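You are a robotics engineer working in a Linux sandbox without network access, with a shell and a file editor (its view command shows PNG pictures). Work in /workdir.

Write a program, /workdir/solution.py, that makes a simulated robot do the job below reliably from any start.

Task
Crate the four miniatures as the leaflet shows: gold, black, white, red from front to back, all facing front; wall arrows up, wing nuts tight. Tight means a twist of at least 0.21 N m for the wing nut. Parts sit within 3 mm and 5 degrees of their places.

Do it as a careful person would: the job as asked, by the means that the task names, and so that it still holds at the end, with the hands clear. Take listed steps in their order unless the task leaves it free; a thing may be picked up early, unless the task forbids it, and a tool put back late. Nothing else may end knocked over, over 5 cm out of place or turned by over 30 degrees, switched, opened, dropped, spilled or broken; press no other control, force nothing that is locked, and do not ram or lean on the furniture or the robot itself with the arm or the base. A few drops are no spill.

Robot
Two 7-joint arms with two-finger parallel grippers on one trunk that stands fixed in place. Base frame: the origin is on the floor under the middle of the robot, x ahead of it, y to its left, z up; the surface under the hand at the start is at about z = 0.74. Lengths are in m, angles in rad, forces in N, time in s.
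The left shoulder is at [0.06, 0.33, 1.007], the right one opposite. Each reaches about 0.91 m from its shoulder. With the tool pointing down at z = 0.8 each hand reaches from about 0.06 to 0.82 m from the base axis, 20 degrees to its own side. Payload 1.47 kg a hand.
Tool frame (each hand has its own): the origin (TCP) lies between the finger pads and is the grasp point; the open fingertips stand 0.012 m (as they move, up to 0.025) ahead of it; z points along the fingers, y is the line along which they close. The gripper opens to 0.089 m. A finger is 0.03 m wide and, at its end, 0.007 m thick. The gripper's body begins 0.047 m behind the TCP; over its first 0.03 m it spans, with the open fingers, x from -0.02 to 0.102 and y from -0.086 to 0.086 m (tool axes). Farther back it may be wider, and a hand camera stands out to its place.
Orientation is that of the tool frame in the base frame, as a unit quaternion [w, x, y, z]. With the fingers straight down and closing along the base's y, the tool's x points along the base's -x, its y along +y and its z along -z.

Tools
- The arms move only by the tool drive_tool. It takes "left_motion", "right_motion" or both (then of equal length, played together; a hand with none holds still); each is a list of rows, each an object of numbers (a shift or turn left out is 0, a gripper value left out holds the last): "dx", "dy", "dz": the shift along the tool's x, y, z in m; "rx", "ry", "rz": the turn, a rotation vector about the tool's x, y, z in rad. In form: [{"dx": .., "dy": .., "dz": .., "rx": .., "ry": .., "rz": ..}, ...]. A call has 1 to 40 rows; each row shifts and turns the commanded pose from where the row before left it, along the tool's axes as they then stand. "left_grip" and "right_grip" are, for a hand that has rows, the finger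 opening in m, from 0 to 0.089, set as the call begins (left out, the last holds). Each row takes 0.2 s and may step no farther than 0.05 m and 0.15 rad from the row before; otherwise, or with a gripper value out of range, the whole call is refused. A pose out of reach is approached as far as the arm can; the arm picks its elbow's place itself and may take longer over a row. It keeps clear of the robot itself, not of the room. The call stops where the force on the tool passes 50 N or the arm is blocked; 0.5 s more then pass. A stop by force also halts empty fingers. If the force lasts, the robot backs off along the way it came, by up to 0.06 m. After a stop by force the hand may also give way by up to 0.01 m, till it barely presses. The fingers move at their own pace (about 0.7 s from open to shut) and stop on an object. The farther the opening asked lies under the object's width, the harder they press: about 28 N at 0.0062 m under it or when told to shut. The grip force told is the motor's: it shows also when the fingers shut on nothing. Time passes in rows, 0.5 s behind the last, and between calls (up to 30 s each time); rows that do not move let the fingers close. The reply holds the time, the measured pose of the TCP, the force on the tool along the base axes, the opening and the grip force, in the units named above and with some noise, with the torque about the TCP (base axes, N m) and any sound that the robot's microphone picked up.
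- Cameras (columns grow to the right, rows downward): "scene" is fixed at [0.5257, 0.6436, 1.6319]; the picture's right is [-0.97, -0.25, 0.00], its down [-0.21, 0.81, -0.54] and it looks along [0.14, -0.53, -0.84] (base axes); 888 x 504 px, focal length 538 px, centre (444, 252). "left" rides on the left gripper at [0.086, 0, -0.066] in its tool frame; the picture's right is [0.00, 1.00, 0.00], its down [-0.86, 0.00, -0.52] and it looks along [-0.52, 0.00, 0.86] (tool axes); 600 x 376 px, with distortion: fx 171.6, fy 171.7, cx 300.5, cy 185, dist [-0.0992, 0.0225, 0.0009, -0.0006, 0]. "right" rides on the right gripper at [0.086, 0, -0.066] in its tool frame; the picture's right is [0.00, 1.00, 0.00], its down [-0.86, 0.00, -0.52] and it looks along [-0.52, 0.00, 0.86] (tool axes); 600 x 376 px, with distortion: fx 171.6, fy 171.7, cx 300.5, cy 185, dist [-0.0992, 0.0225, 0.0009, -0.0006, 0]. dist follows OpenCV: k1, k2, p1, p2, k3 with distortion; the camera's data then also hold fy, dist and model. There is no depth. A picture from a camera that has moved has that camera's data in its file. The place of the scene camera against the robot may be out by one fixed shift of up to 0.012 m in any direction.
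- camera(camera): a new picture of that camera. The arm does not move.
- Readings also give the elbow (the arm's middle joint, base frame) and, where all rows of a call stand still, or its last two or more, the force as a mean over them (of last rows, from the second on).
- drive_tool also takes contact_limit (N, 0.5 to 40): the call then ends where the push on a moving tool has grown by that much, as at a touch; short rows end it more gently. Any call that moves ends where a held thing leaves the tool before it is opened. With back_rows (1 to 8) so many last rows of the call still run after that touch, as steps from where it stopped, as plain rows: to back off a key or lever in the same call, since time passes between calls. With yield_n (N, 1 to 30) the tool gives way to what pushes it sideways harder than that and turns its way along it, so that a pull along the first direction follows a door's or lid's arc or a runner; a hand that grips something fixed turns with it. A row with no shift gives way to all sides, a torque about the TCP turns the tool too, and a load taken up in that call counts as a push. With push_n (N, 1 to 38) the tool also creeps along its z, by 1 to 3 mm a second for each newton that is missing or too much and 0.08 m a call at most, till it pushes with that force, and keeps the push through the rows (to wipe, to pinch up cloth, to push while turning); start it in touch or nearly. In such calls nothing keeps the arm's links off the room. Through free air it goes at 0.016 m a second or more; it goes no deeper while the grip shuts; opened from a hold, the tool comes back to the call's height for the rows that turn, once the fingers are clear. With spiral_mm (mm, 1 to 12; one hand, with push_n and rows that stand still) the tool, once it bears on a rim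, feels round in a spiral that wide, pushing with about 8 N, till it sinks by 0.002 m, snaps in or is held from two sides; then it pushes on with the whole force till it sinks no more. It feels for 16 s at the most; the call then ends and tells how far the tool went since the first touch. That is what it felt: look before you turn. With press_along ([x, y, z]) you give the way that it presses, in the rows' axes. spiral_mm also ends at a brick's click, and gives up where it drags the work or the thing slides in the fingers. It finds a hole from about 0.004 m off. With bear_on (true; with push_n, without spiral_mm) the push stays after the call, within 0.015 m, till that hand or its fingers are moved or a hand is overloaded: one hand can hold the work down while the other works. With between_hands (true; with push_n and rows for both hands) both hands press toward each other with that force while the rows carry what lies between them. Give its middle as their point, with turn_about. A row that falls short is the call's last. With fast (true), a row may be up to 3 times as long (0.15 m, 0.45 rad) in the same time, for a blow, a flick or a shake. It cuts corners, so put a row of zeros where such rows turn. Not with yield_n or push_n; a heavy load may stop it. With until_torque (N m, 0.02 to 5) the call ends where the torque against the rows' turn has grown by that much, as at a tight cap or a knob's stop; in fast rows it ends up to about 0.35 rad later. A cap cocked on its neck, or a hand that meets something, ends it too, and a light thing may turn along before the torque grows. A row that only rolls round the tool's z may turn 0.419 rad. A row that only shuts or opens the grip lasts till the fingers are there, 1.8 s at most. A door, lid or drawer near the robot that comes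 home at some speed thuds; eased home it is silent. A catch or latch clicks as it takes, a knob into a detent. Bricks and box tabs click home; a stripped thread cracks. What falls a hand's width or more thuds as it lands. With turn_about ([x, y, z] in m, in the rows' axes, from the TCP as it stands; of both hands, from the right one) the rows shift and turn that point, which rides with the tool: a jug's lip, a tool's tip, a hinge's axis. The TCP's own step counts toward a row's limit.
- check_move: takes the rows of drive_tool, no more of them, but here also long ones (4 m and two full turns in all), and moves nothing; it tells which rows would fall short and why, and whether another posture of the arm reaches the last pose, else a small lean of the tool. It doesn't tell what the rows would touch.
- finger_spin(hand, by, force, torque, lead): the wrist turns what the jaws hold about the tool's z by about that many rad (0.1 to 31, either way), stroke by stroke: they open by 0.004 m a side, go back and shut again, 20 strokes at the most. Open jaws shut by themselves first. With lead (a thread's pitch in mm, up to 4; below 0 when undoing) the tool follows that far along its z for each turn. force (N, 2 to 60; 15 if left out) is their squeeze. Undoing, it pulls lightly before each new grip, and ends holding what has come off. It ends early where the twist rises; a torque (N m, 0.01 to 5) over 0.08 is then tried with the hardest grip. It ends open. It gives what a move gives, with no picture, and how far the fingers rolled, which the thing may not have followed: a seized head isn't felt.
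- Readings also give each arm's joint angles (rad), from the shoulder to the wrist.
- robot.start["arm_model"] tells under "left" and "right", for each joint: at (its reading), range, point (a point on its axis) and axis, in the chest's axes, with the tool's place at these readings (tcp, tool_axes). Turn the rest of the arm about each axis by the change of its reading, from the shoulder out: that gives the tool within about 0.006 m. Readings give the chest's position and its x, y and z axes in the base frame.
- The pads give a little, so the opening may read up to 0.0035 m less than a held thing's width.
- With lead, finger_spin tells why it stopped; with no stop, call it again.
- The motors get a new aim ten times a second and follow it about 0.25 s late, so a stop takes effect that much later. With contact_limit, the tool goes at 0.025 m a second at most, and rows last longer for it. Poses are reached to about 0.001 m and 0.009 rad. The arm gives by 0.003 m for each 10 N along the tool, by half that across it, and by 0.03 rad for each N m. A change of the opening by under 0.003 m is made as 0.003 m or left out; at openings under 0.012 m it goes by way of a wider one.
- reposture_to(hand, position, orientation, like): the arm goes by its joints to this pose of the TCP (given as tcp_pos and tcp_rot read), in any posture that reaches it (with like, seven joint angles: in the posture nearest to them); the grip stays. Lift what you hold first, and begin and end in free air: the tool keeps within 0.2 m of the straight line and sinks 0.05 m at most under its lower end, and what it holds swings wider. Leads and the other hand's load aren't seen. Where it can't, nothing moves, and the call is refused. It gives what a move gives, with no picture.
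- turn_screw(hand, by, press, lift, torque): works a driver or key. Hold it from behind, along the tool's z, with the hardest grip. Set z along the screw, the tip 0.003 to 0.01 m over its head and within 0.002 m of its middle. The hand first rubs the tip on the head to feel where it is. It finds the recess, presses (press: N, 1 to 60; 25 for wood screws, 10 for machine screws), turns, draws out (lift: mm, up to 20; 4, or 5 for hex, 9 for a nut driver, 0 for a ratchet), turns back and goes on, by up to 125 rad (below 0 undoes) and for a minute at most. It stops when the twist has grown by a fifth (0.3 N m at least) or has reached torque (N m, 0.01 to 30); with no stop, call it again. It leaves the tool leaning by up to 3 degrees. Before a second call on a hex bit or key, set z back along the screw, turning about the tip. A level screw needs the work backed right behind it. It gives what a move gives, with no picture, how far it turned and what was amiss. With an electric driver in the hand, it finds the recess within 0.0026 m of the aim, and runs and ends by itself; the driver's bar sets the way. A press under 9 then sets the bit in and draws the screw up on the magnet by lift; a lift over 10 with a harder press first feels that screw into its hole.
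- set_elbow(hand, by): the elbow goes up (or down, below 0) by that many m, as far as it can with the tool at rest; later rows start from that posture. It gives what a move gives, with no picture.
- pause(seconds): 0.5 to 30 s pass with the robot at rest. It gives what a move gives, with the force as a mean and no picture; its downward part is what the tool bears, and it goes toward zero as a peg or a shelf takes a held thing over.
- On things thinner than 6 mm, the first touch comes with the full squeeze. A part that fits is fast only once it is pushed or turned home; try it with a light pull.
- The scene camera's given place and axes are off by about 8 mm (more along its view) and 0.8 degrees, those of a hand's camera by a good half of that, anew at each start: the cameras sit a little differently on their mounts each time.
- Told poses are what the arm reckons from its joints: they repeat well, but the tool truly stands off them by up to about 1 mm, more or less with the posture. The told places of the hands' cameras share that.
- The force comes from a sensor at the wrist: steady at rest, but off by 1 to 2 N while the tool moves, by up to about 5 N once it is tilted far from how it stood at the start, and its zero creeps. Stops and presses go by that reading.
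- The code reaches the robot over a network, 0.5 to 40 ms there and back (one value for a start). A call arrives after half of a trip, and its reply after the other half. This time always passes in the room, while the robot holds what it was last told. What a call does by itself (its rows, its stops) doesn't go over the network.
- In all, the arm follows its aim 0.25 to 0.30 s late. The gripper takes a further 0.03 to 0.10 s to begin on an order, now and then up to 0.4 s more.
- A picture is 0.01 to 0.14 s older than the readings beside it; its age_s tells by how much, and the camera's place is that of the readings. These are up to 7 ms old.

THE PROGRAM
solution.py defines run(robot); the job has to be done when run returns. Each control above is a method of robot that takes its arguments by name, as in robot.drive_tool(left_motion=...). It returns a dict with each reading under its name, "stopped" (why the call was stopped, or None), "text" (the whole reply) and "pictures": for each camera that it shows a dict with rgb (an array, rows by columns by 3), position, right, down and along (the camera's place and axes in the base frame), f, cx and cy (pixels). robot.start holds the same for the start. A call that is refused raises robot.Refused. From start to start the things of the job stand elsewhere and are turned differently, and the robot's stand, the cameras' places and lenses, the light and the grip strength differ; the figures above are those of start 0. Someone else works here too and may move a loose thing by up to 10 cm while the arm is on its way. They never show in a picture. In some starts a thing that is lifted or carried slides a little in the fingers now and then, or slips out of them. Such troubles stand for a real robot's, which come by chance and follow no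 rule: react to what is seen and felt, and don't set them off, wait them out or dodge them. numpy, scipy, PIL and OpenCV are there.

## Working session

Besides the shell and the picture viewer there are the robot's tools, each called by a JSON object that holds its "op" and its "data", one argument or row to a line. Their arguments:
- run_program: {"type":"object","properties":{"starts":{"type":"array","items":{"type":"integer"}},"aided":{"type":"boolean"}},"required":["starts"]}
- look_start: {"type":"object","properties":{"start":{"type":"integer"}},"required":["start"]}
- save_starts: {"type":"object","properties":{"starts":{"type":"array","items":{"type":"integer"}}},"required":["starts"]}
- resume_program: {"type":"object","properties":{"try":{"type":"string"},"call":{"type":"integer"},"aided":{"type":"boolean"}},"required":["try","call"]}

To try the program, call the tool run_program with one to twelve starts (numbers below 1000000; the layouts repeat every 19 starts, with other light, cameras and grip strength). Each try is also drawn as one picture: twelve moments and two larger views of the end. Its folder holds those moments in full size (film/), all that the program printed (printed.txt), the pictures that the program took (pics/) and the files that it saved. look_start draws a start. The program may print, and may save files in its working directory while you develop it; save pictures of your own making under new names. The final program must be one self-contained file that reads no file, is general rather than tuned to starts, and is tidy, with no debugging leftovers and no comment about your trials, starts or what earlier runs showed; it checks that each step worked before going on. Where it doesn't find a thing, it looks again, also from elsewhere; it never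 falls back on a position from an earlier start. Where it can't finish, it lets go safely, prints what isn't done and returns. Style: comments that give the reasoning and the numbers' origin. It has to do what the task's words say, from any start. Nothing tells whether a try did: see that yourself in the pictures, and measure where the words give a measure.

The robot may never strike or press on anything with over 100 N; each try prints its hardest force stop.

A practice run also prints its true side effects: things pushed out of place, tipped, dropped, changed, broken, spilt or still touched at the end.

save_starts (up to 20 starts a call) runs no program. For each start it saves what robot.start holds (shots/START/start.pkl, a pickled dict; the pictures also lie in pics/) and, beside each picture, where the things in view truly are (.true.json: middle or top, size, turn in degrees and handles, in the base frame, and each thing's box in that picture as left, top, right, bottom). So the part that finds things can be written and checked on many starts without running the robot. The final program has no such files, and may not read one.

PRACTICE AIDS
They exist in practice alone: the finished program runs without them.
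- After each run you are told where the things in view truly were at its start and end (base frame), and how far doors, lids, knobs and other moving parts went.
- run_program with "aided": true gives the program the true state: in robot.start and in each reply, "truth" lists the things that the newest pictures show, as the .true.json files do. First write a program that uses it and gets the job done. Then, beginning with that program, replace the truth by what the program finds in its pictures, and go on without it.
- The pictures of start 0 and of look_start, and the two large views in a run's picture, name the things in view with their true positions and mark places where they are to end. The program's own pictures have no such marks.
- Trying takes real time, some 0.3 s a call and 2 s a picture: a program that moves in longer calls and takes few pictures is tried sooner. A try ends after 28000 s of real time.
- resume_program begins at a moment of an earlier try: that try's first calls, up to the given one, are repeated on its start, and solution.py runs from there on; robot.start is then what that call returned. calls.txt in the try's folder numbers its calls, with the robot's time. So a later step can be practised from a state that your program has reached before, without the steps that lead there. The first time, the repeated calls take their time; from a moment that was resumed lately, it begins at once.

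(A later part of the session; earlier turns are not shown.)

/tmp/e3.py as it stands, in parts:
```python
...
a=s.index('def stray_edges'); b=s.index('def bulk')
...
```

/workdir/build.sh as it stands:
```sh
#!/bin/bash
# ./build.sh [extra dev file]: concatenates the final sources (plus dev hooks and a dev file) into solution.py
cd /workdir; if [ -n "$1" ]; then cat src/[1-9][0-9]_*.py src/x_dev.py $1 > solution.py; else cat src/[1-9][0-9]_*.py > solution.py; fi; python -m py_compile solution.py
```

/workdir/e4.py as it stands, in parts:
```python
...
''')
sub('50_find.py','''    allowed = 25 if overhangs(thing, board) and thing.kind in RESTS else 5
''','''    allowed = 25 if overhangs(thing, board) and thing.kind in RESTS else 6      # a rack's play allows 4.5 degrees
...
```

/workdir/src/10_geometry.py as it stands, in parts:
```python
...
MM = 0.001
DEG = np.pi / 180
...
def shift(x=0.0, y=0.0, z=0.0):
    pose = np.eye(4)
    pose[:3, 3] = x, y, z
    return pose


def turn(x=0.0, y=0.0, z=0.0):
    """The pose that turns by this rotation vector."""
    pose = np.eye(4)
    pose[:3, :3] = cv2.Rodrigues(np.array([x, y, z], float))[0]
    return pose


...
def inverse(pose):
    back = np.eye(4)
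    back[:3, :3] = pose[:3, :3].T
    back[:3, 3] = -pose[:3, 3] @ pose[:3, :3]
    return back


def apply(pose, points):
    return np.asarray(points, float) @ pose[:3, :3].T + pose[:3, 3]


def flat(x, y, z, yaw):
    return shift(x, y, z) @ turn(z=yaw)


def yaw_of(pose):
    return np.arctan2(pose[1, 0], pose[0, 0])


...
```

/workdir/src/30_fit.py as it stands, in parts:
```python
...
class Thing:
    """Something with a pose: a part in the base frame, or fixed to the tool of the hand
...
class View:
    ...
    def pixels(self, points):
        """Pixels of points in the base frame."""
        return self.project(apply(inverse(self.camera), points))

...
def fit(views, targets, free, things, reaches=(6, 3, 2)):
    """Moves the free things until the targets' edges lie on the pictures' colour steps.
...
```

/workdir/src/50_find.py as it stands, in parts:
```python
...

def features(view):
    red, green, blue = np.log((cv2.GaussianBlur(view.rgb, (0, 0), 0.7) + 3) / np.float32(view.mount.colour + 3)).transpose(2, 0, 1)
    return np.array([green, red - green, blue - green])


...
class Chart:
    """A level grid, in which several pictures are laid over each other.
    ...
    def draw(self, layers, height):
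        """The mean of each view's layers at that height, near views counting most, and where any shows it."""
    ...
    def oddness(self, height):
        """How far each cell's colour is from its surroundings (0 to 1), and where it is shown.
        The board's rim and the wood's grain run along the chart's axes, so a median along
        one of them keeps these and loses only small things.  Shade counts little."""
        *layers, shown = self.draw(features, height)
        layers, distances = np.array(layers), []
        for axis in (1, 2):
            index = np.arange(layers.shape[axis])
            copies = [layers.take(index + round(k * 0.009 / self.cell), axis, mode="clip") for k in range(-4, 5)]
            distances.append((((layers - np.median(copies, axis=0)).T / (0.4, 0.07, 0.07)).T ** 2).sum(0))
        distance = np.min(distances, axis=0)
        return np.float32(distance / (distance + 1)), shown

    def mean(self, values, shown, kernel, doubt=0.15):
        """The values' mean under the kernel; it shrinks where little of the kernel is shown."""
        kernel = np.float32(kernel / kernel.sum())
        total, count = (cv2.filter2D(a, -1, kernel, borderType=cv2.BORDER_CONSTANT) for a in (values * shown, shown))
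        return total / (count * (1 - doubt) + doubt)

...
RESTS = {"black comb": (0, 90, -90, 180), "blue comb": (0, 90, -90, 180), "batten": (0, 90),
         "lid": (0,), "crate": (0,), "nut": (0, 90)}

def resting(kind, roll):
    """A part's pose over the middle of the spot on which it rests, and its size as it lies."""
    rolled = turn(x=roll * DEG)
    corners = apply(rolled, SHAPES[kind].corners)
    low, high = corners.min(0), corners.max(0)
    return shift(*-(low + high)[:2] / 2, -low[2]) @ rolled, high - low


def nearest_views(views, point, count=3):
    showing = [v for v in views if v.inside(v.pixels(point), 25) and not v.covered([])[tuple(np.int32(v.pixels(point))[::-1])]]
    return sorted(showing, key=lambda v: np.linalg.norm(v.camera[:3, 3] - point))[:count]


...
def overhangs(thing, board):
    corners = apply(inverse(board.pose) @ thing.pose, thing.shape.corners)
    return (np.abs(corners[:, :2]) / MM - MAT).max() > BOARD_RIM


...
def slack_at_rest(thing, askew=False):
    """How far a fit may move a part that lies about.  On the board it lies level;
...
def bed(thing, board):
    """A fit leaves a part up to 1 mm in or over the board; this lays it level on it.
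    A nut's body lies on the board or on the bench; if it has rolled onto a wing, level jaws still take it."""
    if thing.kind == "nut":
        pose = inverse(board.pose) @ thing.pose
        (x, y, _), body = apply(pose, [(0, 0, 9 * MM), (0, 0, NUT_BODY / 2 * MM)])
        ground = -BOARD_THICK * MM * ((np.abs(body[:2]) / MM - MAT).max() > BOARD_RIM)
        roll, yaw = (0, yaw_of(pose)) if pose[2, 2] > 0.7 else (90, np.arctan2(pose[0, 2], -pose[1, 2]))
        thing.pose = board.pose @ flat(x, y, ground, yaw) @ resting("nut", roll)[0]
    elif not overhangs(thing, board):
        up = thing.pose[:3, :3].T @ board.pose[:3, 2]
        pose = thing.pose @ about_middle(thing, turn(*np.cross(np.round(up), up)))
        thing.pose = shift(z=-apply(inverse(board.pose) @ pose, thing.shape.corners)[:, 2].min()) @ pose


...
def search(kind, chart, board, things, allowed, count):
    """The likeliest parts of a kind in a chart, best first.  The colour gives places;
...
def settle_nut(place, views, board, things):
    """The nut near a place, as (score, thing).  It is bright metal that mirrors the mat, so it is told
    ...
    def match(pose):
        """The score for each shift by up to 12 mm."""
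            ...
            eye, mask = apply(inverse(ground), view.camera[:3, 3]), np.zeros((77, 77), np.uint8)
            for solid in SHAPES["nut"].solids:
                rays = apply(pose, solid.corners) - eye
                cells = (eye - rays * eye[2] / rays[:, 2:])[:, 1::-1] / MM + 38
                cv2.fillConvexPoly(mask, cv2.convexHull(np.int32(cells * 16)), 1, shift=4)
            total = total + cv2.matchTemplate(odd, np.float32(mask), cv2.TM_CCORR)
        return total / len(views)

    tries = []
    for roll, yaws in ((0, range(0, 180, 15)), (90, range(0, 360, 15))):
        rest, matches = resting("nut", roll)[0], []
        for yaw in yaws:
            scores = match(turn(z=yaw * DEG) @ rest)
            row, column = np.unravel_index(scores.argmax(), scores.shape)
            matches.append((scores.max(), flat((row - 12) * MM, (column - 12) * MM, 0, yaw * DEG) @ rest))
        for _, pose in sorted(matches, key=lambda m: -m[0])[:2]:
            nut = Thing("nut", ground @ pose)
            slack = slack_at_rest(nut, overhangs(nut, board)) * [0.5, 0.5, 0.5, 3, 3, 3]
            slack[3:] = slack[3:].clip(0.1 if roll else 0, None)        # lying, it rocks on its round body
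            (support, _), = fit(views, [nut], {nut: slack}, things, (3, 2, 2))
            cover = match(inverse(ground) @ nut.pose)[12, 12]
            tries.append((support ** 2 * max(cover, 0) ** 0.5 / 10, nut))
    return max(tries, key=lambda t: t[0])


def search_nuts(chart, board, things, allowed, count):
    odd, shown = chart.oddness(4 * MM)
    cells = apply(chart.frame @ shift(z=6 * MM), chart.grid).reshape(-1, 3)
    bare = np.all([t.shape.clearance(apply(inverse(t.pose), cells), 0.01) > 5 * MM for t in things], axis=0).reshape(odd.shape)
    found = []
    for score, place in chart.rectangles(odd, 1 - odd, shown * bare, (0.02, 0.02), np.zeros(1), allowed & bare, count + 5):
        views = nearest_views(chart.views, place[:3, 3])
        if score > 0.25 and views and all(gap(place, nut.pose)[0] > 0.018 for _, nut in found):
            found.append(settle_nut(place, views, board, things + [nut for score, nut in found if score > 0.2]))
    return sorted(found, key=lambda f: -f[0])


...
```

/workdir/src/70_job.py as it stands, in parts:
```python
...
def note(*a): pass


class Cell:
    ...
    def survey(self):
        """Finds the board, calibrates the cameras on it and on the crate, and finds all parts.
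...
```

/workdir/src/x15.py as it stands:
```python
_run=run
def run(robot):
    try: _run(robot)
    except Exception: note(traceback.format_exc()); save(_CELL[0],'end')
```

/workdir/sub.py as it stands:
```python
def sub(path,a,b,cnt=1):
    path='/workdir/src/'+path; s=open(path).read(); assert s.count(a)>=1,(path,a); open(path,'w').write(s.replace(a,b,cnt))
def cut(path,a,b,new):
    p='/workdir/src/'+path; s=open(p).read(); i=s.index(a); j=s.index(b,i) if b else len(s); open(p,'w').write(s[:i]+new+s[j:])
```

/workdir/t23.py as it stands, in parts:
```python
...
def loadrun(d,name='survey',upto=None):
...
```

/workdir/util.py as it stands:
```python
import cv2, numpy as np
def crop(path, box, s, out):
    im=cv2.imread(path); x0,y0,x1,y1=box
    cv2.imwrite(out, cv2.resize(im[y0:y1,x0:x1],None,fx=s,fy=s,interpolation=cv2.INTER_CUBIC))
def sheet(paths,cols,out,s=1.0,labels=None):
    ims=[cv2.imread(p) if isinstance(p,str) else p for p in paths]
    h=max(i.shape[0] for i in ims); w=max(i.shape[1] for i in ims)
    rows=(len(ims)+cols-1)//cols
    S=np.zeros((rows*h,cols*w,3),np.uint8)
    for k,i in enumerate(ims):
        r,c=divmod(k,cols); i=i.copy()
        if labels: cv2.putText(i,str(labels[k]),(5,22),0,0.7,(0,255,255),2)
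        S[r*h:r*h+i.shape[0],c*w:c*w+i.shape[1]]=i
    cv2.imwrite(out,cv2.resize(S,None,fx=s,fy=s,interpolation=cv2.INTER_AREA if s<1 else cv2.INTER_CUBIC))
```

```bash
cd /workdir && sed -n '/^def fit/,$p' src/30_fit.py
```

```text
def fit(views, targets, free, things, reaches=(6, 3, 2)):
    """Moves the free things until the targets' edges lie on the pictures' colour steps.

    free maps each thing that may move to how far it is expected to (three shifts and three
    turns in its own frame; 0 holds one still).  A packed target that isn't free rides on the
    crate.  things may hide edges.  reaches are the search widths (px) of the rounds.  Returns
    for each target the share of its shown edge points that found a step, and their number."""
    riders = [t for t in targets if t.seat is not None and t not in free]
    order = list(free)
    slack = np.concatenate([np.array(free[t], float) for t in order]) if order else np.zeros(0)
    loose = slack > 0
    first = [t.pose for t in order]
    for reach in reaches:
        groups = [Edges(view, target, things, reach) for view in views for target in targets
                  if target.kind != "gripper" or target is view.gripper]
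        groups = [g for g in groups if len(g.points)]
        for width in np.geomspace(reach, max(reach / 3, 0.8), 5 if order else 0):
            normal = np.diag(1 / slack[loose] ** 2)
            drift = np.concatenate([as_six(inverse(a) @ t.pose) for a, t in zip(first, order)])
            pull = drift[loose] / slack[loose] ** 2
            for group in groups:
                errors, weights, slope, points = group.misfit(width)
                rates = np.zeros((len(errors), len(slack)))
                for k, thing in enumerate(order):
                    if thing is group.thing or thing.kind == "crate" and group.thing in riders:
                        seen = group.view.to_camera(thing)
                        own = slope @ seen[:3, :3]
                        rates[:, 6 * k:6 * k + 6] = np.c_[own, np.cross(apply(inverse(seen), points), own)]
                    elif thing is group.view.mount:
                        rates[:, 6 * k:6 * k + 6] = -np.c_[slope, np.cross(points, slope)]
                rates = rates[:, loose]
                normal += rates.T @ (rates * weights[:, None]) / width ** 2
                pull += rates.T @ (errors * weights) / width ** 2
            step = np.zeros(len(slack))
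            step[loose] = -np.linalg.solve(normal, pull)
            for k, thing in enumerate(order):
                thing.pose = thing.pose @ nudge(step[6 * k:6 * k + 6])
                for rider in riders if thing.kind == "crate" else ():
                    rider.pose = thing.pose @ rider.seat
    support = []
    for target in targets:
        weights = np.concatenate([g.misfit(1.5)[1] for g in groups if g.thing is target] + [[]])
        support.append((weights.sum() / max(len(weights), 1), len(weights)))
    return support
```

```bash
cd /workdir && cp -r src bak/src_027 && python - <<'E'
from sub import *
cut('50_find.py','    tries = []\n    for roll, yaws in ((0, range','def search_nuts','''    tries = []
    for roll in RESTS["nut"]:
        poses = [turn(z=yaw * DEG) @ resting("nut", roll)[0] for yaw in range(0, 360 if roll == 90 else 180, 15)]
        scores, guesses = np.array([match(pose) for pose in poses]), {}
        # Its shadow may draw the best match aside, so those close to the given place are tried as well.
        for reach in (12, 3):
            window = scores[:, 12 - reach:13 + reach, 12 - reach:13 + reach]
            for k in np.argsort(-window.max((1, 2)))[:2]:
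                x, y = np.subtract(np.unravel_index(window[k].argmax(), window[k].shape), reach)
                guesses[k, x, y] = shift(x * MM, y * MM) @ poses[k]
        for pose in guesses.values():
            nut = Thing("nut", ground @ pose)
            slack = slack_at_rest(nut, overhangs(nut, board)) * [0.5, 0.5, 0.5, 3, 3, 3]
            slack[3:] = slack[3:].clip(0.1 * (roll == 90), None)        # lying, it rocks on its round body
            (support, _), = fit(views, [nut], {nut: slack}, things, (3, 2, 2))
            cover = match(inverse(ground) @ nut.pose)[12, 12]
            tries.append((support ** 2 * max(cover, 0) ** 0.5 / 10, nut))
            note('TRY', roll, support, cover, nut.middle)
    return max(tries, key=lambda t: t[0])


''')
sub('50_find.py','"nut": (0, 90)}','"nut": (0, 90, 180)}')
sub('50_find.py','roll, yaw = (0, yaw_of(pose)) if pose[2, 2] > 0.7 else (90, np.arctan2(pose[0, 2], -pose[1, 2]))',
 'roll = 90 * round(1 - pose[2, 2] / 1.4 - 0.29 * np.sign(pose[2, 2]) * (abs(pose[2, 2]) > 0.7))\n        yaw = np.arctan2(pose[0, 2], -pose[1, 2]) if roll == 90 else yaw_of(pose)')
sub('50_find.py','roll = 90 * round(1 - pose[2, 2] / 1.4 - 0.29 * np.sign(pose[2, 2]) * (abs(pose[2, 2]) > 0.7))','roll = 90 * round(np.arccos(pose[2, 2].clip(-1, 1)) / (np.pi / 2))')
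E
./build.sh src/x15.py; cat dev.py | head -20
cat > t36.py <<'E'
# replay look_closer events: t36.py RUNDIR...
from t23 import *
import re,dev
TR=[]; dev.note=lambda *a: TR.append(a[1:]) if a[0]=='TRY' else None
def events(d):
    last='survey'
    for l in open(d+'/log.txt'):
        m=re.search(r'SAVE (\w+)',l)
        if m: last=m[1]
        if ' closer ' in l:
            A=[np.array(re.findall(r'-?\d+\.?\d*',x),float) for x in re.findall(r'\[([^\]]*)\]',l)]
            yield last,float(re.search(r'closer (\S+)',l)[1]),A
def case(d,last,A):
    s,M,T,view=loadrun(d,last); B=[t for t in T if t.kind=='board'][0]
    p=A[0]/1e3; T=[t for t in T if t is not B and not(t.kind=='nut' and np.linalg.norm(t.middle-p)<.02)]
    return p,[view(int(n)) for n in A[4]],B,T
if __name__=='__main__':
  for d in sys.argv[1:]:
    for last,old,A in events(d):
        if not len(A[4]): continue
        p,V,B,T=case(d,last,A); TR.clear(); t0=time.time(); sc,n=settle_nut(shift(*p),V,B,T)
        best={r:max([(s*s*max(c,0)**.5/10,s,c) for rr,s,c,_ in TR if rr==r]) for r in(0,90,180)}
        diff=np.linalg.norm(n.middle*1e3-A[1])
        print(d[-10:],int(A[4][0]),'old %.2f z%.1f'%(old,A[3][2]),'new z%.1f d%.1f'%(n.pose[2,2],diff),' '.join('%.2f/%.2f'%best[r][:2] for r in best),'%.1fs'%(time.time()-t0),'*'*int(diff>1.5))
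E
python t36.py runs/023_start{54,55,56,60,62,65,72} runs/022_* 2>&1 | tee t36.txt | awk '/\*/||/Error/'; wc -l t36.txt; awk '{print $7,$9,$10,$11}' t36.txt | grep -v '\*' | awk '{split($2,a,"/");split($3,b,"/");split($4,c,"/"); m=a[1];s=b[1]>c[1]?b[1]:c[1]; if(b[1]>m&&b[1]>=c[1]){m=b[1];s=a[1]>c[1]?a[1]:c[1]} else if(c[1]>m){m=c[1];s=a[1]>b[1]?a[1]:b[1]}; printf "%s:%.2f/%.2f ", $1,m,s}' | fold -w 200 | head -12
```

```text
import pickle,glob,os,sys,time,json
src=''.join(open(f).read() for f in sorted(glob.glob('/workdir/src/[1-9]*_*.py')))
exec(compile(src,'solution','exec'))
from util import sheet
np.set_printoptions(precision=2,suppress=True,linewidth=170)
def cam_pose(p):
    R=np.array([p['right'],p['down'],p['along']],float).T; u,_,vt=np.linalg.svd(R)
    T=np.eye(4); T[:3,:3]=u@vt; T[:3,3]=p['position']; return T
def tcp_pose(l,h):
    q=l[h+'_tcp_rot']; T=np.eye(4); T[:3,:3]=Rotation.from_quat([*q[1:],q[0]]).as_matrix(); T[:3,3]=l[h+'_tcp_pos']; return T
def bgr(a): return cv2.cvtColor(np.clip(a,0,255).astype(np.uint8),cv2.COLOR_RGB2BGR)
def draw(view,targets,things,s=3,box=None,col=(0,255,255)):
    im=cv2.resize(bgr(view.rgb),None,fx=s,fy=s,interpolation=cv2.INTER_CUBIC)
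    for t in targets:
        ch=view.edge_points(t,things); uv=(view.project(apply(view.to_camera(t),t.shape.points[ch]))+.5)*s-.5
        for u in uv: cv2.circle(im,(int(u[0]*16),int(u[1]*16)),int(9*max(1,s/3)),col,-1,cv2.LINE_AA,4)
    if box: im=im[int(box[1]*s):int(box[3]*s),int(box[0]*s):int(box[2]*s)]
    return im
def edge_report(views,thing,things,minn=25,reach=2):
    """per edge: 3D offset (mm) that best explains the residuals"""
23_start62 151 old 0.17 z-0.0 new z1.0 d6.7 0.18/0.42 0.17/0.38 0.15/0.37 0.8s *
23_start62 165 old 0.15 z-0.1 new z1.0 d12.4 0.28/0.53 0.15/0.37 0.14/0.36 0.8s *
23_start62 179 old 0.17 z-0.0 new z1.0 d9.0 0.30/0.55 0.17/0.39 0.12/0.34 0.8s *
23_start65 234 old 0.23 z1.0 new z-1.0 d2.0 0.23/0.48 0.13/0.37 0.52/0.68 0.6s *
82 t36.txt
z-0.1:0.52/0.26 z-0.0:0.49/0.18 z1.0:0.44/0.22 z-0.1:0.38/0.12 z1.0:0.41/0.28 z1.0:0.42/0.25 z1.0:0.42/0.25 z0.0:0.53/0.20 z-0.1:0.56/0.20 z-0.0:0.45/0.21 z-0.0:0.44/0.21 z1.0:0.47/0.26 z1.0:0.49/0.21
 z1.0:0.00/0.00 z1.0:0.61/0.28 z1.0:0.46/0.22 z1.0:0.49/0.22 z1.0:0.44/0.18 z0.0:0.49/0.17 z-0.0:0.33/0.17 z1.0:0.36/0.19 z1.0:0.18/0.17 z-0.1:0.16/0.15 z1.0:0.28/0.15 z0.1:0.17/0.15 z1.0:0.30/0.17 z0
.0:0.41/0.21 z-0.2:0.55/0.26 z0.1:0.34/0.14 z1.0:0.39/0.18 z1.0:0.58/0.25 z1.0:0.49/0.23 z0.1:0.43/0.19 z0.1:0.40/0.20 z0.1:0.41/0.19 z-1.0:0.53/0.22 z-1.0:0.52/0.23 z-0.0:0.50/0.15 z0.0:0.48/0.14 z0.
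0:0.39/0.12 z0.0:0.45/0.13 z1.0:0.00/0.00 z1.0:0.38/0.22 z1.0:0.43/0.23 z1.0:0.00/0.00 z1.0:0.33/0.22 z1.0:0.46/0.26 z-0.0:0.50/0.24 z-0.1:0.58/0.25 z-0.1:0.53/0.22 z-0.1:0.46/0.19 z1.0:0.57/0.25 z1.0
:0.45/0.20 z1.0:0.46/0.21 z1.0:0.49/0.24 z1.0:0.48/0.18 z-0.2:0.59/0.24 z-0.0:0.54/0.17 z0.0:0.56/0.17 z-0.0:0.47/0.20 z1.0:0.56/0.24 z1.0:0.42/0.14 z1.0:0.41/0.15 z1.0:0.40/0.16 z1.0:0.41/0.14 z-0.0:
0.62/0.25 z-0.0:0.55/0.21 z1.0:0.56/0.25 z0.0:0.36/0.21 z1.0:0.54/0.28 z1.0:0.54/0.25 z1.0:0.57/0.26 z1.0:0.53/0.24 z-0.0:0.52/0.23 z0.0:0.46/0.23 z-0.1:0.56/0.20 z0.0:0.39/0.18 z1.0:0.46/0.26 z-0.1:0
.54/0.16 z-0.0:0.40/0.17 z-0.1:0.29/0.18 z0.1:0.42/0.18 
```

```bash
cd /workdir && cat > t37.py <<'E'
from t36 import *
d='runs/023_start62'
for last,old,A in events(d):
    if int(A[4][0]) in (151,158,172):
        p,V,B,T=case(d,last,A); TR.clear(); sc,n=settle_nut(shift(*p),V,B,T)
        print(int(A[4][0]),p*1e3,[ (r,round(s,2),round(c),(m*1e3)[:2].round(1).tolist()) for r,s,c,m in TR if r==0])
        t=Thing('nut',flat(.3267,-.2203,B.pose[2,3],0)); print('  truth',fit(V,[t],{t:slack_at_rest(t)*[.5,.5,.5,3,3,3]},T,(3,2,2)),t.middle*1e3,[fit([v],[t],{},T,(2,)) for v in V])
        if int(A[4][0])==151:
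            ims=[]
            for v in V:
                u=v.pixels(t.middle); b=(u[0]-40,u[1]-30,u[0]+40,u[1]+30); ims.append(draw(v,[t],T,5,b)[:295,:395])
            g=B.pose@shift(*apply(inverse(B.pose),p)[:2]);
            for v in V: ims.append(cv2.cvtColor(cv2.resize(np.uint8(255*np.prod(Chart(g,(-.05,.0505),(-.05,.0505),MM,[v],T).oddness(0),0)),(395,295)),cv2.COLOR_GRAY2BGR))
            sheet(ims,3,'v/a.png',1)
E
python t37.py; sed -n '/^class Edges/,/^def fit/p' src/30_fit.py
```

```text
151 [ 327.85 -220.77  757.98] [(0, np.float64(0.33), 117, [328.7, -228.9]), (0, np.float64(0.32), 115, [329.7, -229.3]), (0, np.float64(0.42), 100, [326.4, -221.8]), (0, np.float64(0.33), 99, [329.8, -223.3])]
  truth [(np.float64(0.562361958571444), 513)] [ 327.18 -220.14  758.42] [[(np.float64(0.5530533023789086), 153)], [(np.float64(0.48888671734717076), 180)], [(np.float64(0.6457915884895304), 180)]]
158 [ 327.41 -228.29  754.3 ] [(0, np.float64(0.33), 117, [330.0, -228.6]), (0, np.float64(0.3), 117, [329.3, -229.6])]
  truth [(np.float64(0.5712913207922493), 502)] [ 326.87 -220.48  758.78] [[(np.float64(0.5800112651553614), 152)], [(np.float64(0.5379276280470369), 180)], [(np.float64(0.5971220790262424), 170)]]
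172 [ 328.33 -227.95  756.09] [(0, np.float64(0.32), 119, [329.6, -229.3]), (0, np.float64(0.3), 119, [328.5, -229.6])]
  truth [(np.float64(0.5457472298343381), 502)] [ 326.41 -220.54  758.49] [[(np.float64(0.5814109123184948), 150)], [(np.float64(0.5534369759417547), 180)], [(np.float64(0.5046755205368112), 171)]]
class Edges:
    """One thing's edge points in one picture, each with the colour steps found across it."""

    STEP = 0.5      # px between the samples of a profile
    CHOICES = 4     # steps kept for each point

    def __init__(self, view, thing, things, reach):
        self.view, self.thing = view, thing
        shape, seen = thing.shape, view.to_camera(thing)
        chosen = view.edge_points(thing, things)
        here = view.project(apply(seen, shape.points[chosen]))
        ahead = view.project(apply(seen, shape.points[chosen] + 0.1 * MM * shape.along[chosen]))
        self.chosen, self.points, self.start = chosen, shape.points[chosen], here
        tangent = unit(ahead - here)
        self.normal = tangent[:, ::-1] * (1, -1)
        self.offsets = self.strength = np.zeros((0, self.CHOICES))
        if len(chosen):
            self.search(tangent, reach)

    def search(self, tangent, reach):
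        across = np.arange(-reach - 1.5, reach + 1.6, self.STEP)
        grid = (self.start[:, None, None] + across[None, :, None, None] * self.normal[:, None, None]
                + np.array([-1.2, 0, 1.2])[None, None, :, None] * tangent[:, None, None])
        profile = self.view.colours(grid).mean(2)
        # The step over 2 px, as a share of the brightness there: shade then counts like light.
        rise = np.linalg.norm(profile[:, 4:] - profile[:, :-4], axis=2)
        rise += np.linalg.norm(profile[:, 3:-1] - profile[:, 1:-3], axis=2)
        left, mid, right = rise[:, :-2], rise[:, 1:-1], rise[:, 2:]
        share = np.where((mid > left) & (mid >= right), mid, 0) / (profile[:, 3:-3].sum(2) + 90)
        best = np.argsort(-share, axis=1)[:, :self.CHOICES]
        left, mid, right, share = (np.take_along_axis(a, best, 1) for a in (left, mid, right, share))
        peak = 0.5 * (left - right) / np.minimum(left - 2 * mid + right, -1e-6)
        self.offsets = across[3:-3][best] + self.STEP * peak.clip(-0.5, 0.5)
        # Grain and wood figure give shares of about 0.02, true edges 0.05 to 0.5.
        self.strength = share ** 2 / (share ** 2 + 0.05 ** 2)

    def misfit(self, width):
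        """Each point's distance (px) from its likeliest step, that step's weight, and
        how the distance changes as the point moves in the camera's frame."""
        points = apply(self.view.to_camera(self.thing), self.points)
        moved = self.view.project(points[:, None] + np.r_[np.zeros((1, 3)), 1e-5 * np.eye(3)])
        across = ((moved - self.start[:, None]) * self.normal[:, None]).sum(2)
        errors = across[:, :1] - self.offsets
        weights = self.strength / (1 + (errors / width) ** 2) ** 2
        best = weights.argmax(1)[:, None]
        return (np.take_along_axis(errors, best, 1)[:, 0], np.take_along_axis(weights, best, 1)[:, 0],
                (across[:, 1:] - across[:, :1]) / 1e-5, points)


def fit(views, targets, free, things, reaches=(6, 3, 2)):
```

View /workdir/v/a.png

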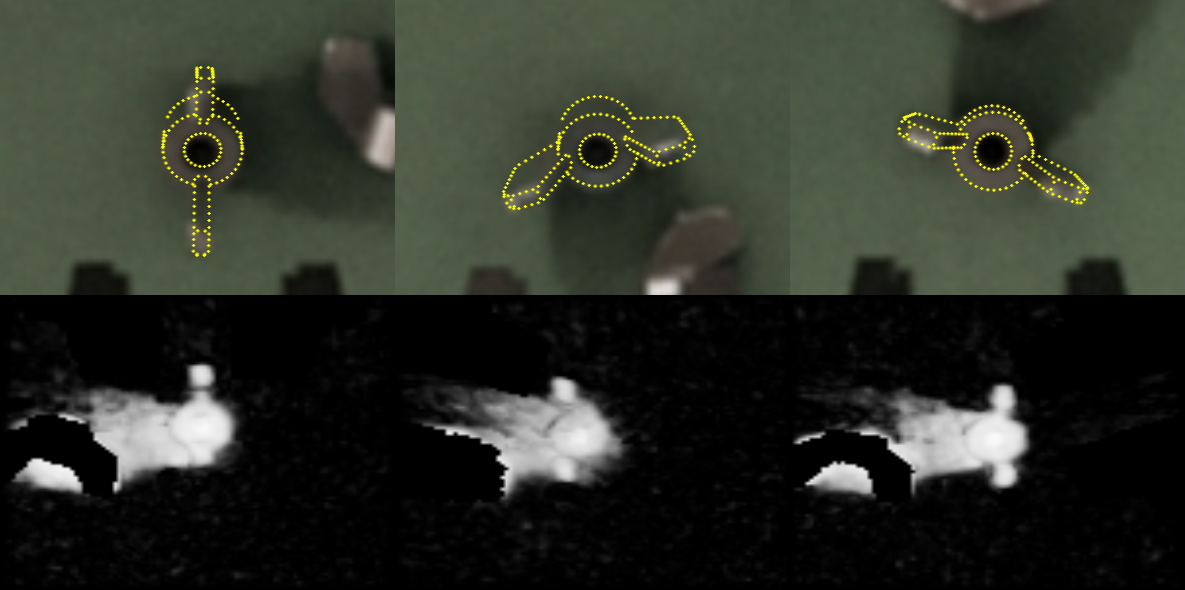

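```bash
cd /workdir && python - <<'E'
from sub import *
sub('50_find.py','''            distances.append((((layers - np.median(copies, axis=0)).T / (0.4, 0.07, 0.07)).T ** 2).sum(0))''',
'''            change = layers - np.median(copies, axis=0)
            change[0] *= np.where(change[0] < 0, SHADE, 1)
            distances.append(((change.T / (0.4, 0.07, 0.07)).T ** 2).sum(0))''')
sub('50_find.py','def features(view):','SHADE = float(os.environ.get("SH", 0.3))\n\n\ndef features(view):')
E
cat > t38.py <<'E'
from t36 import *
d='runs/023_start62'
for last,old,A in events(d):
    if int(A[4][0])==151:
        p,V,B,T=case(d,last,A); g=B.pose@shift(*apply(inverse(B.pose),p)[:2])
        for v in V:
            L=np.array(Chart(g,(-.05,.0505),(-.05,.0505),MM,[v],T).draw(features,0)[:3]); m=L[:,10:25,60:90].mean((1,2))
            print('shadow',L[:,47:55,33:40].mean((1,2))-m,'nut',L[:,50:53,53:55].mean((1,2))-m, L[:,44:46,48:52].mean((1,2))-m)
E
python t38.py; for s in 0.3; do SH=$s python t36.py runs/023_start{54,55,56,60,62,65,72} runs/022_* > t36b.txt; grep '\*' t36b.txt; done;  grep "start62" t36b.txt | cut -c1-100
```

```text
shadow [-0.83 -0.1  -0.06] nut [-0.32  0.16  0.09] [-1.58  0.17  0.02]
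shadow [-0.77 -0.02 -0.01] nut [-0.42  0.07  0.05] [-0.59  0.1   0.11]
shadow [-0.74 -0.09 -0.05] nut [-1.17  0.13  0.04] [-0.32  0.2   0.12]
23_start56 205 old 0.00 z1.0 new z1.0 d27.2 0.00/0.14 0.00/0.11 0.00/0.15 0.8s *
23_start62 151 old 0.17 z-0.0 new z1.0 d8.5 0.29/0.56 0.11/0.38 0.14/0.42 0.5s *
23_start62 158 old 0.16 z-0.1 new z1.0 d8.9 0.30/0.57 0.10/0.36 0.11/0.37 0.6s *
23_start62 165 old 0.15 z-0.1 new z1.0 d12.4 0.25/0.53 0.10/0.36 0.14/0.42 0.6s *
23_start62 172 old 0.17 z0.1 new z1.0 d8.7 0.26/0.54 0.11/0.38 0.12/0.39 0.7s *
23_start62 179 old 0.17 z-0.0 new z1.0 d9.0 0.27/0.55 0.11/0.40 0.14/0.42 0.6s *
23_start65 234 old 0.23 z1.0 new z-1.0 d2.0 0.18/0.48 0.09/0.38 0.49/0.68 0.5s *
23_start72 176 old 0.00 z1.0 new z1.0 d3.4 0.00/0.21 0.00/0.19 0.00/0.19 0.8s *
23_start62 136 old 0.49 z0.0 new z0.0 d0.0 0.17/0.37 0.48/0.58 0.16/0.36 0.5s 
23_start62 139 old 0.32 z-0.0 new z-0.0 d0.1 0.14/0.35 0.32/0.48 0.15/0.36 0.6s 
23_start62 142 old 0.36 z1.0 new z1.0 d0.1 0.33/0.61 0.10/0.41 0.16/0.45 0.6s 
23_start62 151 old 0.17 z-0.0 new z1.0 d8.5 0.29/0.56 0.11/0.38 0.14/0.42 0.5s *
23_start62 158 old 0.16 z-0.1 new z1.0 d8.9 0.30/0.57 0.10/0.36 0.11/0.37 0.6s *
23_start62 165 old 0.15 z-0.1 new z1.0 d12.4 0.25/0.53 0.10/0.36 0.14/0.42 0.6s *
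23_start62 172 old 0.17 z0.1 new z1.0 d8.7 0.26/0.54 0.11/0.38 0.12/0.39 0.7s *
23_start62 179 old 0.17 z-0.0 new z1.0 d9.0 0.27/0.55 0.11/0.40 0.14/0.42 0.6s *
```

```bash
cd /workdir && cat > t39.py <<'E'
# survey nut search replay
from t23 import *
import dev
class F(Cell):
    def __init__(s,T,e): s.things=T; s.board=[t for t in T if t.kind=='board'][0]; s.edges=e
for d in sys.argv[1:]:
    if not os.path.exists(d+'/survey.pkl'): continue
    s,M,T,view=loadrun(d); N=[t for t in T if t.kind=='nut']; c=F([t for t in T if t.kind!='nut'],s['edges']); t0=time.time()
    V=[view(n) for n in range(2,s['n'])]
    chart,known,allowed=c.chart(V,2*MM); R=search_nuts(chart,c.board,known,allowed,4)
    print(d[-10:],len(N),' '.join('%.2f(%.0f%s)'%(sc,min(np.linalg.norm(n.middle-o.middle) for o in N)*1e3,'' if abs(n.pose[2,2]-min(N,key=lambda o:np.linalg.norm(n.middle-o.middle)).pose[2,2])<.5 else '!') for sc,n in R[:6]),'%.0fs'%(time.time()-t0),flush=True)
E
(SH=0.3 python t39.py runs/022_* > a1.txt & SH=0.3 python t39.py runs/023_* > a2.txt; wait); cat a1.txt a2.txt
```

```text
22_start39 4 0.71(0) 0.61(0) 0.60(0) 0.54(0) 0.21(117) 0.09(163) 6s
22_start40 4 0.67(0) 0.50(1) 0.38(0) 0.32(1) 0.28(352) 0.09(120!) 7s
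22_start42 4 0.65(0) 0.60(0) 0.48(0) 0.36(0) 0.12(593!) 0.07(535!) 7s
22_start43 4 0.55(0) 0.47(0) 0.46(1) 0.30(1) 0.13(582!) 0.13(115) 6s
22_start44 4 0.51(0) 0.44(0) 0.27(3) 0.26(0) 0.18(34!) 0.15(544) 8s
22_start45 4 0.60(1) 0.52(0) 0.31(7!) 0.31(0) 0.10(567!) 0.08(628) 7s
22_start47 4 0.61(0) 0.56(1) 0.44(2) 0.42(0) 0.11(192) 0.06(599!) 7s
22_start48 4 0.61(0) 0.60(0) 0.58(0) 0.45(0) 0.14(195) 0.07(558) 5s
22_start49 4 0.47(2) 0.41(0) 0.41(0) 0.34(0) 0.09(639) 0.08(85) 5s
22_start51 4 0.70(0) 0.63(0) 0.32(3) 0.30(1) 0.09(550!) 0.08(629) 5s
22_start52 4 0.60(0) 0.54(0) 0.47(0) 0.30(0) 0.13(520!) 0.09(575) 8s
22_start53 4 0.41(1) 0.39(0) 0.34(0) 0.29(0) 0.11(609) 0.09(555!) 6s
23_start54 4 0.71(0) 0.50(0) 0.36(0) 0.17(10!) 0.08(207) 0.08(241) 7s
23_start55 4 0.63(0) 0.52(0) 0.38(0) 0.33(0) 0.18(245) 0.13(118) 7s
23_start56 4 0.72(0) 0.69(0) 0.56(0) 0.54(0) 0.04(170) 0.02(0) 7s
23_start60 4 0.69(0) 0.59(0) 0.43(0) 0.21(0) 0.02(233) 0.01(1) 7s
23_start62 4 0.60(1) 0.48(0) 0.35(0) 0.31(0) 0.09(210!) 0.07(252) 7s
23_start64 4 0.50(0) 0.45(0) 0.27(9!) 0.27(1) 0.12(180) 0.09(788!) 6s
23_start65 4 0.61(0) 0.59(0) 0.56(0) 0.23(0) 0.05(780!) 0.04(184!) 6s
23_start66 4 0.53(1) 0.45(1) 0.43(0) 0.42(0) 0.09(13!) 0.04(194) 6s
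23_start67 4 0.46(0) 0.41(0) 0.41(0) 0.36(0) 0.09(57!) 0.01(1) 7s
23_start72 4 0.46(0) 0.45(0) 0.34(0) 0.33(0) 0.11(199) 0.06(176) 6s
```

```bash
cd /workdir && cat > t40.py <<'E'
from t23 import *
class F(Cell):
    def __init__(s,T,e): s.things=T; s.board=[t for t in T if t.kind=='board'][0]; s.edges=e
ims=[]
for d,k in (('runs/023_start54',3),('runs/023_start64',2),('runs/022_start40',4),('runs/023_start60',3)):
    s,M,T,view=loadrun(d); N=[t for t in T if t.kind=='nut']; c=F([t for t in T if t.kind!='nut'],s['edges'])
    V=[view(n) for n in range(2,s['n'])]
    chart,known,allowed=c.chart(V,2*MM); n=search_nuts(chart,c.board,known,allowed,4)[k][1]; o=min(N,key=lambda o:np.linalg.norm(n.middle-o.middle))
    print(d,n.middle*1e3,n.pose[2,2],o.middle*1e3,o.pose[2,2])
    W=nearest_views(V,n.middle)
    for v,t in ((W[0],[]),(W[1],[]),(W[0],[n]),(W[0],[o])):
        u=v.pixels(n.middle); b=(int(u[0])-25,int(u[1])-18,int(u[0])+25,int(u[1])+18); ims.append(draw(v,t,c.things,5,b))
sheet(ims,4,'v/a.png',1)
E
python t40.py
```

```text
runs/023_start54 [ 475.98 -320.72  758.22] 0.9999970364417372 [ 477.92 -329.88  755.82] 0.2614849233522337
runs/023_start64 [ 583.52 -401.15  750.12] -0.0879355733113113 [ 585.27 -396.65  757.38] 0.9940836786147105
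runs/022_start40 [447.82  87.63 753.56] -0.072127763806197 [ 436.96 -264.12  753.8 ] -0.04338897556923883
runs/023_start60 [ 327.19 -319.43  757.35] 0.9999993055102354 [ 327.26 -319.48  757.14] 0.9999944170665922
```

View /workdir/v/a.png

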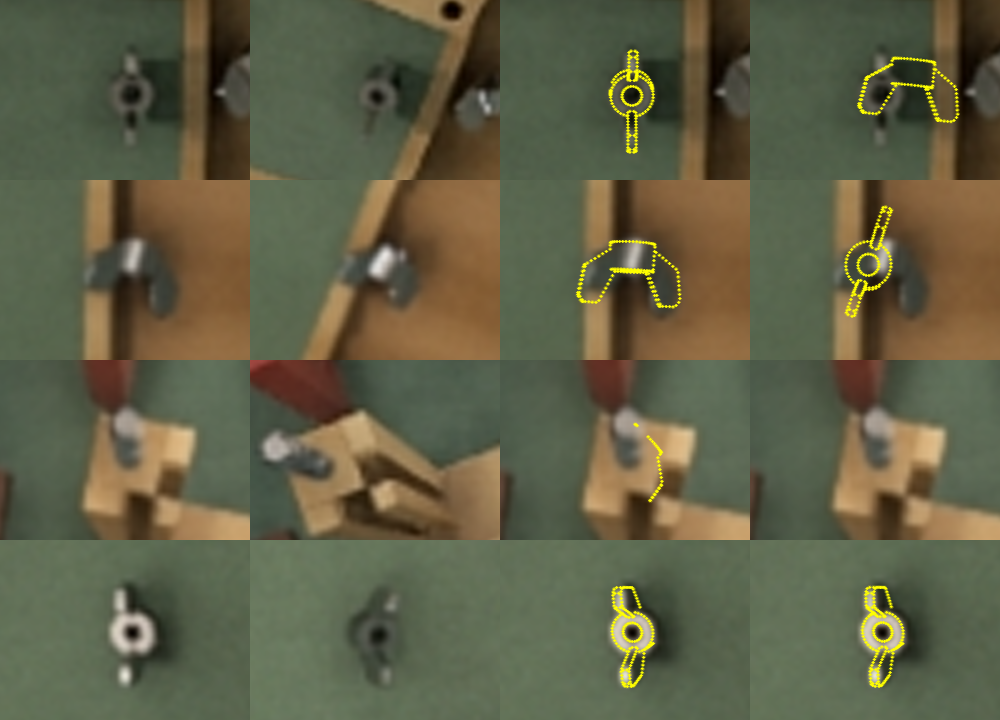

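```bash
cd /workdir && python - <<'E'
from sub import *
sub('50_find.py','''            (support, _), = fit(views, [nut], {nut: slack}, things, (3, 2, 2))
            cover = match(inverse(ground) @ nut.pose)[12, 12]
            tries.append((support ** 2 * max(cover, 0) ** 0.5 / 10, nut))''','''            (support, count), = fit(views, [nut], {nut: slack}, things, (3, 2, 2))
            # A nut shows about 150 edge points to each camera, and covers about 100 mm2 of odd colour.
            cover = match(inverse(ground) @ nut.pose)[12, 12]
            tries.append(((support * min(count / 150, 1)) ** 2 * max(cover / 100, 0) ** 0.25, nut))''')
sub('50_find.py','SHADE = float(os.environ.get("SH", 0.3))\n\n\n','')
sub('50_find.py','SHADE, 1)','0.3, 1)')
E
sed -i 's/s\*s\*max(c,0)\*\*.5\/10/s*s*max(c\/100,0)**.25/' t36.py
(python t39.py runs/022_* > a1.txt; python t36.py runs/022_* > b1.txt) & (python t39.py runs/023_* > a2.txt;  python t36.py runs/023_* > b2.txt); wait; cat a1.txt a2.txt | awk '{printf "%s %s %s | ", $1,$6,$7}' | fold -w 200; echo; grep -h '\*' b1.txt b2.txt | cut -c1-90; cat b1.txt b2.txt | awk '{split($9,a,"/");split($10,b,"/");split($11,c,"/"); m=a[1];s=b[1]>c[1]?b[1]:c[1]; if(b[1]>m&&b[1]>=c[1]){m=b[1];s=a[1]>c[1]?a[1]:c[1]} else if(c[1]>m){m=c[1];s=a[1]>b[1]?a[1]:b[1]}; if (m<0.36 || m<1.6*s) printf "%s %s %s:%.2f/%.2f; ", $1,$2,$7,m,s}'
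```

```text
22_start39 0.48(0) 0.26(119!) | 22_start40 0.35(0) 0.28(352) | 22_start42 0.35(0) 0.09(598!) | 22_start43 0.37(1) 0.18(115) | 22_start44 0.28(4!) 0.22(34!) | 22_start45 0.35(7!) 0.12(567!) | 22_start4
7 0.40(0) 0.23(192) | 22_start48 0.43(0) 0.24(195) | 22_start49 0.32(0) 0.09(85) | 22_start51 0.31(1) 0.10(550!) | 22_start52 0.30(0) 0.14(520!) | 22_start53 0.31(0) 0.11(555!) | 23_start54 0.30(10!) 
0.12(209!) | 23_start55 0.33(0) 0.21(245) | 23_start56 0.49(0) 0.10(0) | 23_start60 0.31(0) 0.06(1) | 23_start62 0.37(0) 0.13(205!) | 23_start64 0.33(9!) 0.15(787) | 23_start65 0.32(0) 0.08(780!) | 23
_start66 0.39(0) 0.16(13!) | 23_start67 0.34(0) 0.07(57!) | 23_start72 0.32(0) 0.06(177) | 
23_start56 205 old 0.00 z1.0 new z1.0 d27.2 0.00/0.14 0.00/0.11 0.00/0.15 0.8s *
23_start62 151 old 0.17 z-0.0 new z1.0 d8.5 0.30/0.56 0.13/0.38 0.16/0.42 0.6s *
23_start62 158 old 0.16 z-0.1 new z1.0 d8.9 0.31/0.57 0.11/0.36 0.12/0.37 0.9s *
23_start62 165 old 0.15 z-0.1 new z1.0 d12.4 0.26/0.53 0.12/0.38 0.16/0.42 0.7s *
23_start62 172 old 0.17 z0.1 new z1.0 d8.7 0.28/0.54 0.13/0.38 0.13/0.39 0.7s *
23_start62 179 old 0.17 z-0.0 new z1.0 d9.0 0.29/0.55 0.13/0.40 0.16/0.42 0.6s *
23_start65 234 old 0.23 z1.0 new z-1.0 d2.0 0.21/0.48 0.11/0.38 0.48/0.68 0.6s *
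23_start72 176 old 0.00 z1.0 new z1.0 d3.4 0.00/0.21 0.00/0.19 0.00/0.19 0.8s *
22_start40 176 z1.0:0.35/0.14; 22_start45 151 z0.1:0.33/0.19; 22_start47 146 z0.0:0.34/0.17; 22_start47 168 z-0.0:0.34/0.15; 22_start47 175 z-0.1:0.26/0.17; 23_start55 144 z1.0:0.40/0.27; 23_start56 205 z1.0:0.00/0.00; 23_start62 139 z-0.0:0.27/0.14; 23_start62 142 z1.0:0.35/0.18; 23_start62 151 z1.0:0.30/0.16; 23_start62 158 z1.0:0.31/0.12; 23_start62 165 z1.0:0.26/0.16; 23_start62 172 z1.0:0.28/0.13; 23_start62 179 z1.0:0.29/0.16; 23_start65 157 z-0.0:0.35/0.19; 23_start65 163 z0.0:0.30/0.13; 23_start65 210 z0.1:0.34/0.19; 23_start67 122 z0.0:0.33/0.11; 23_start67 125 z-0.1:0.35/0.14; 23_start67 131 z0.1:0.26/0.09; 23_start67 149 z0.1:0.31/0.11; 23_start72 136 z0.0:0.34/0.11; 23_start72 143 z1.0:0.00/0.00; 23_start72 176 z1.0:0.00/0.00; 23_start72 183 z1.0:0.33/0.22; 
```

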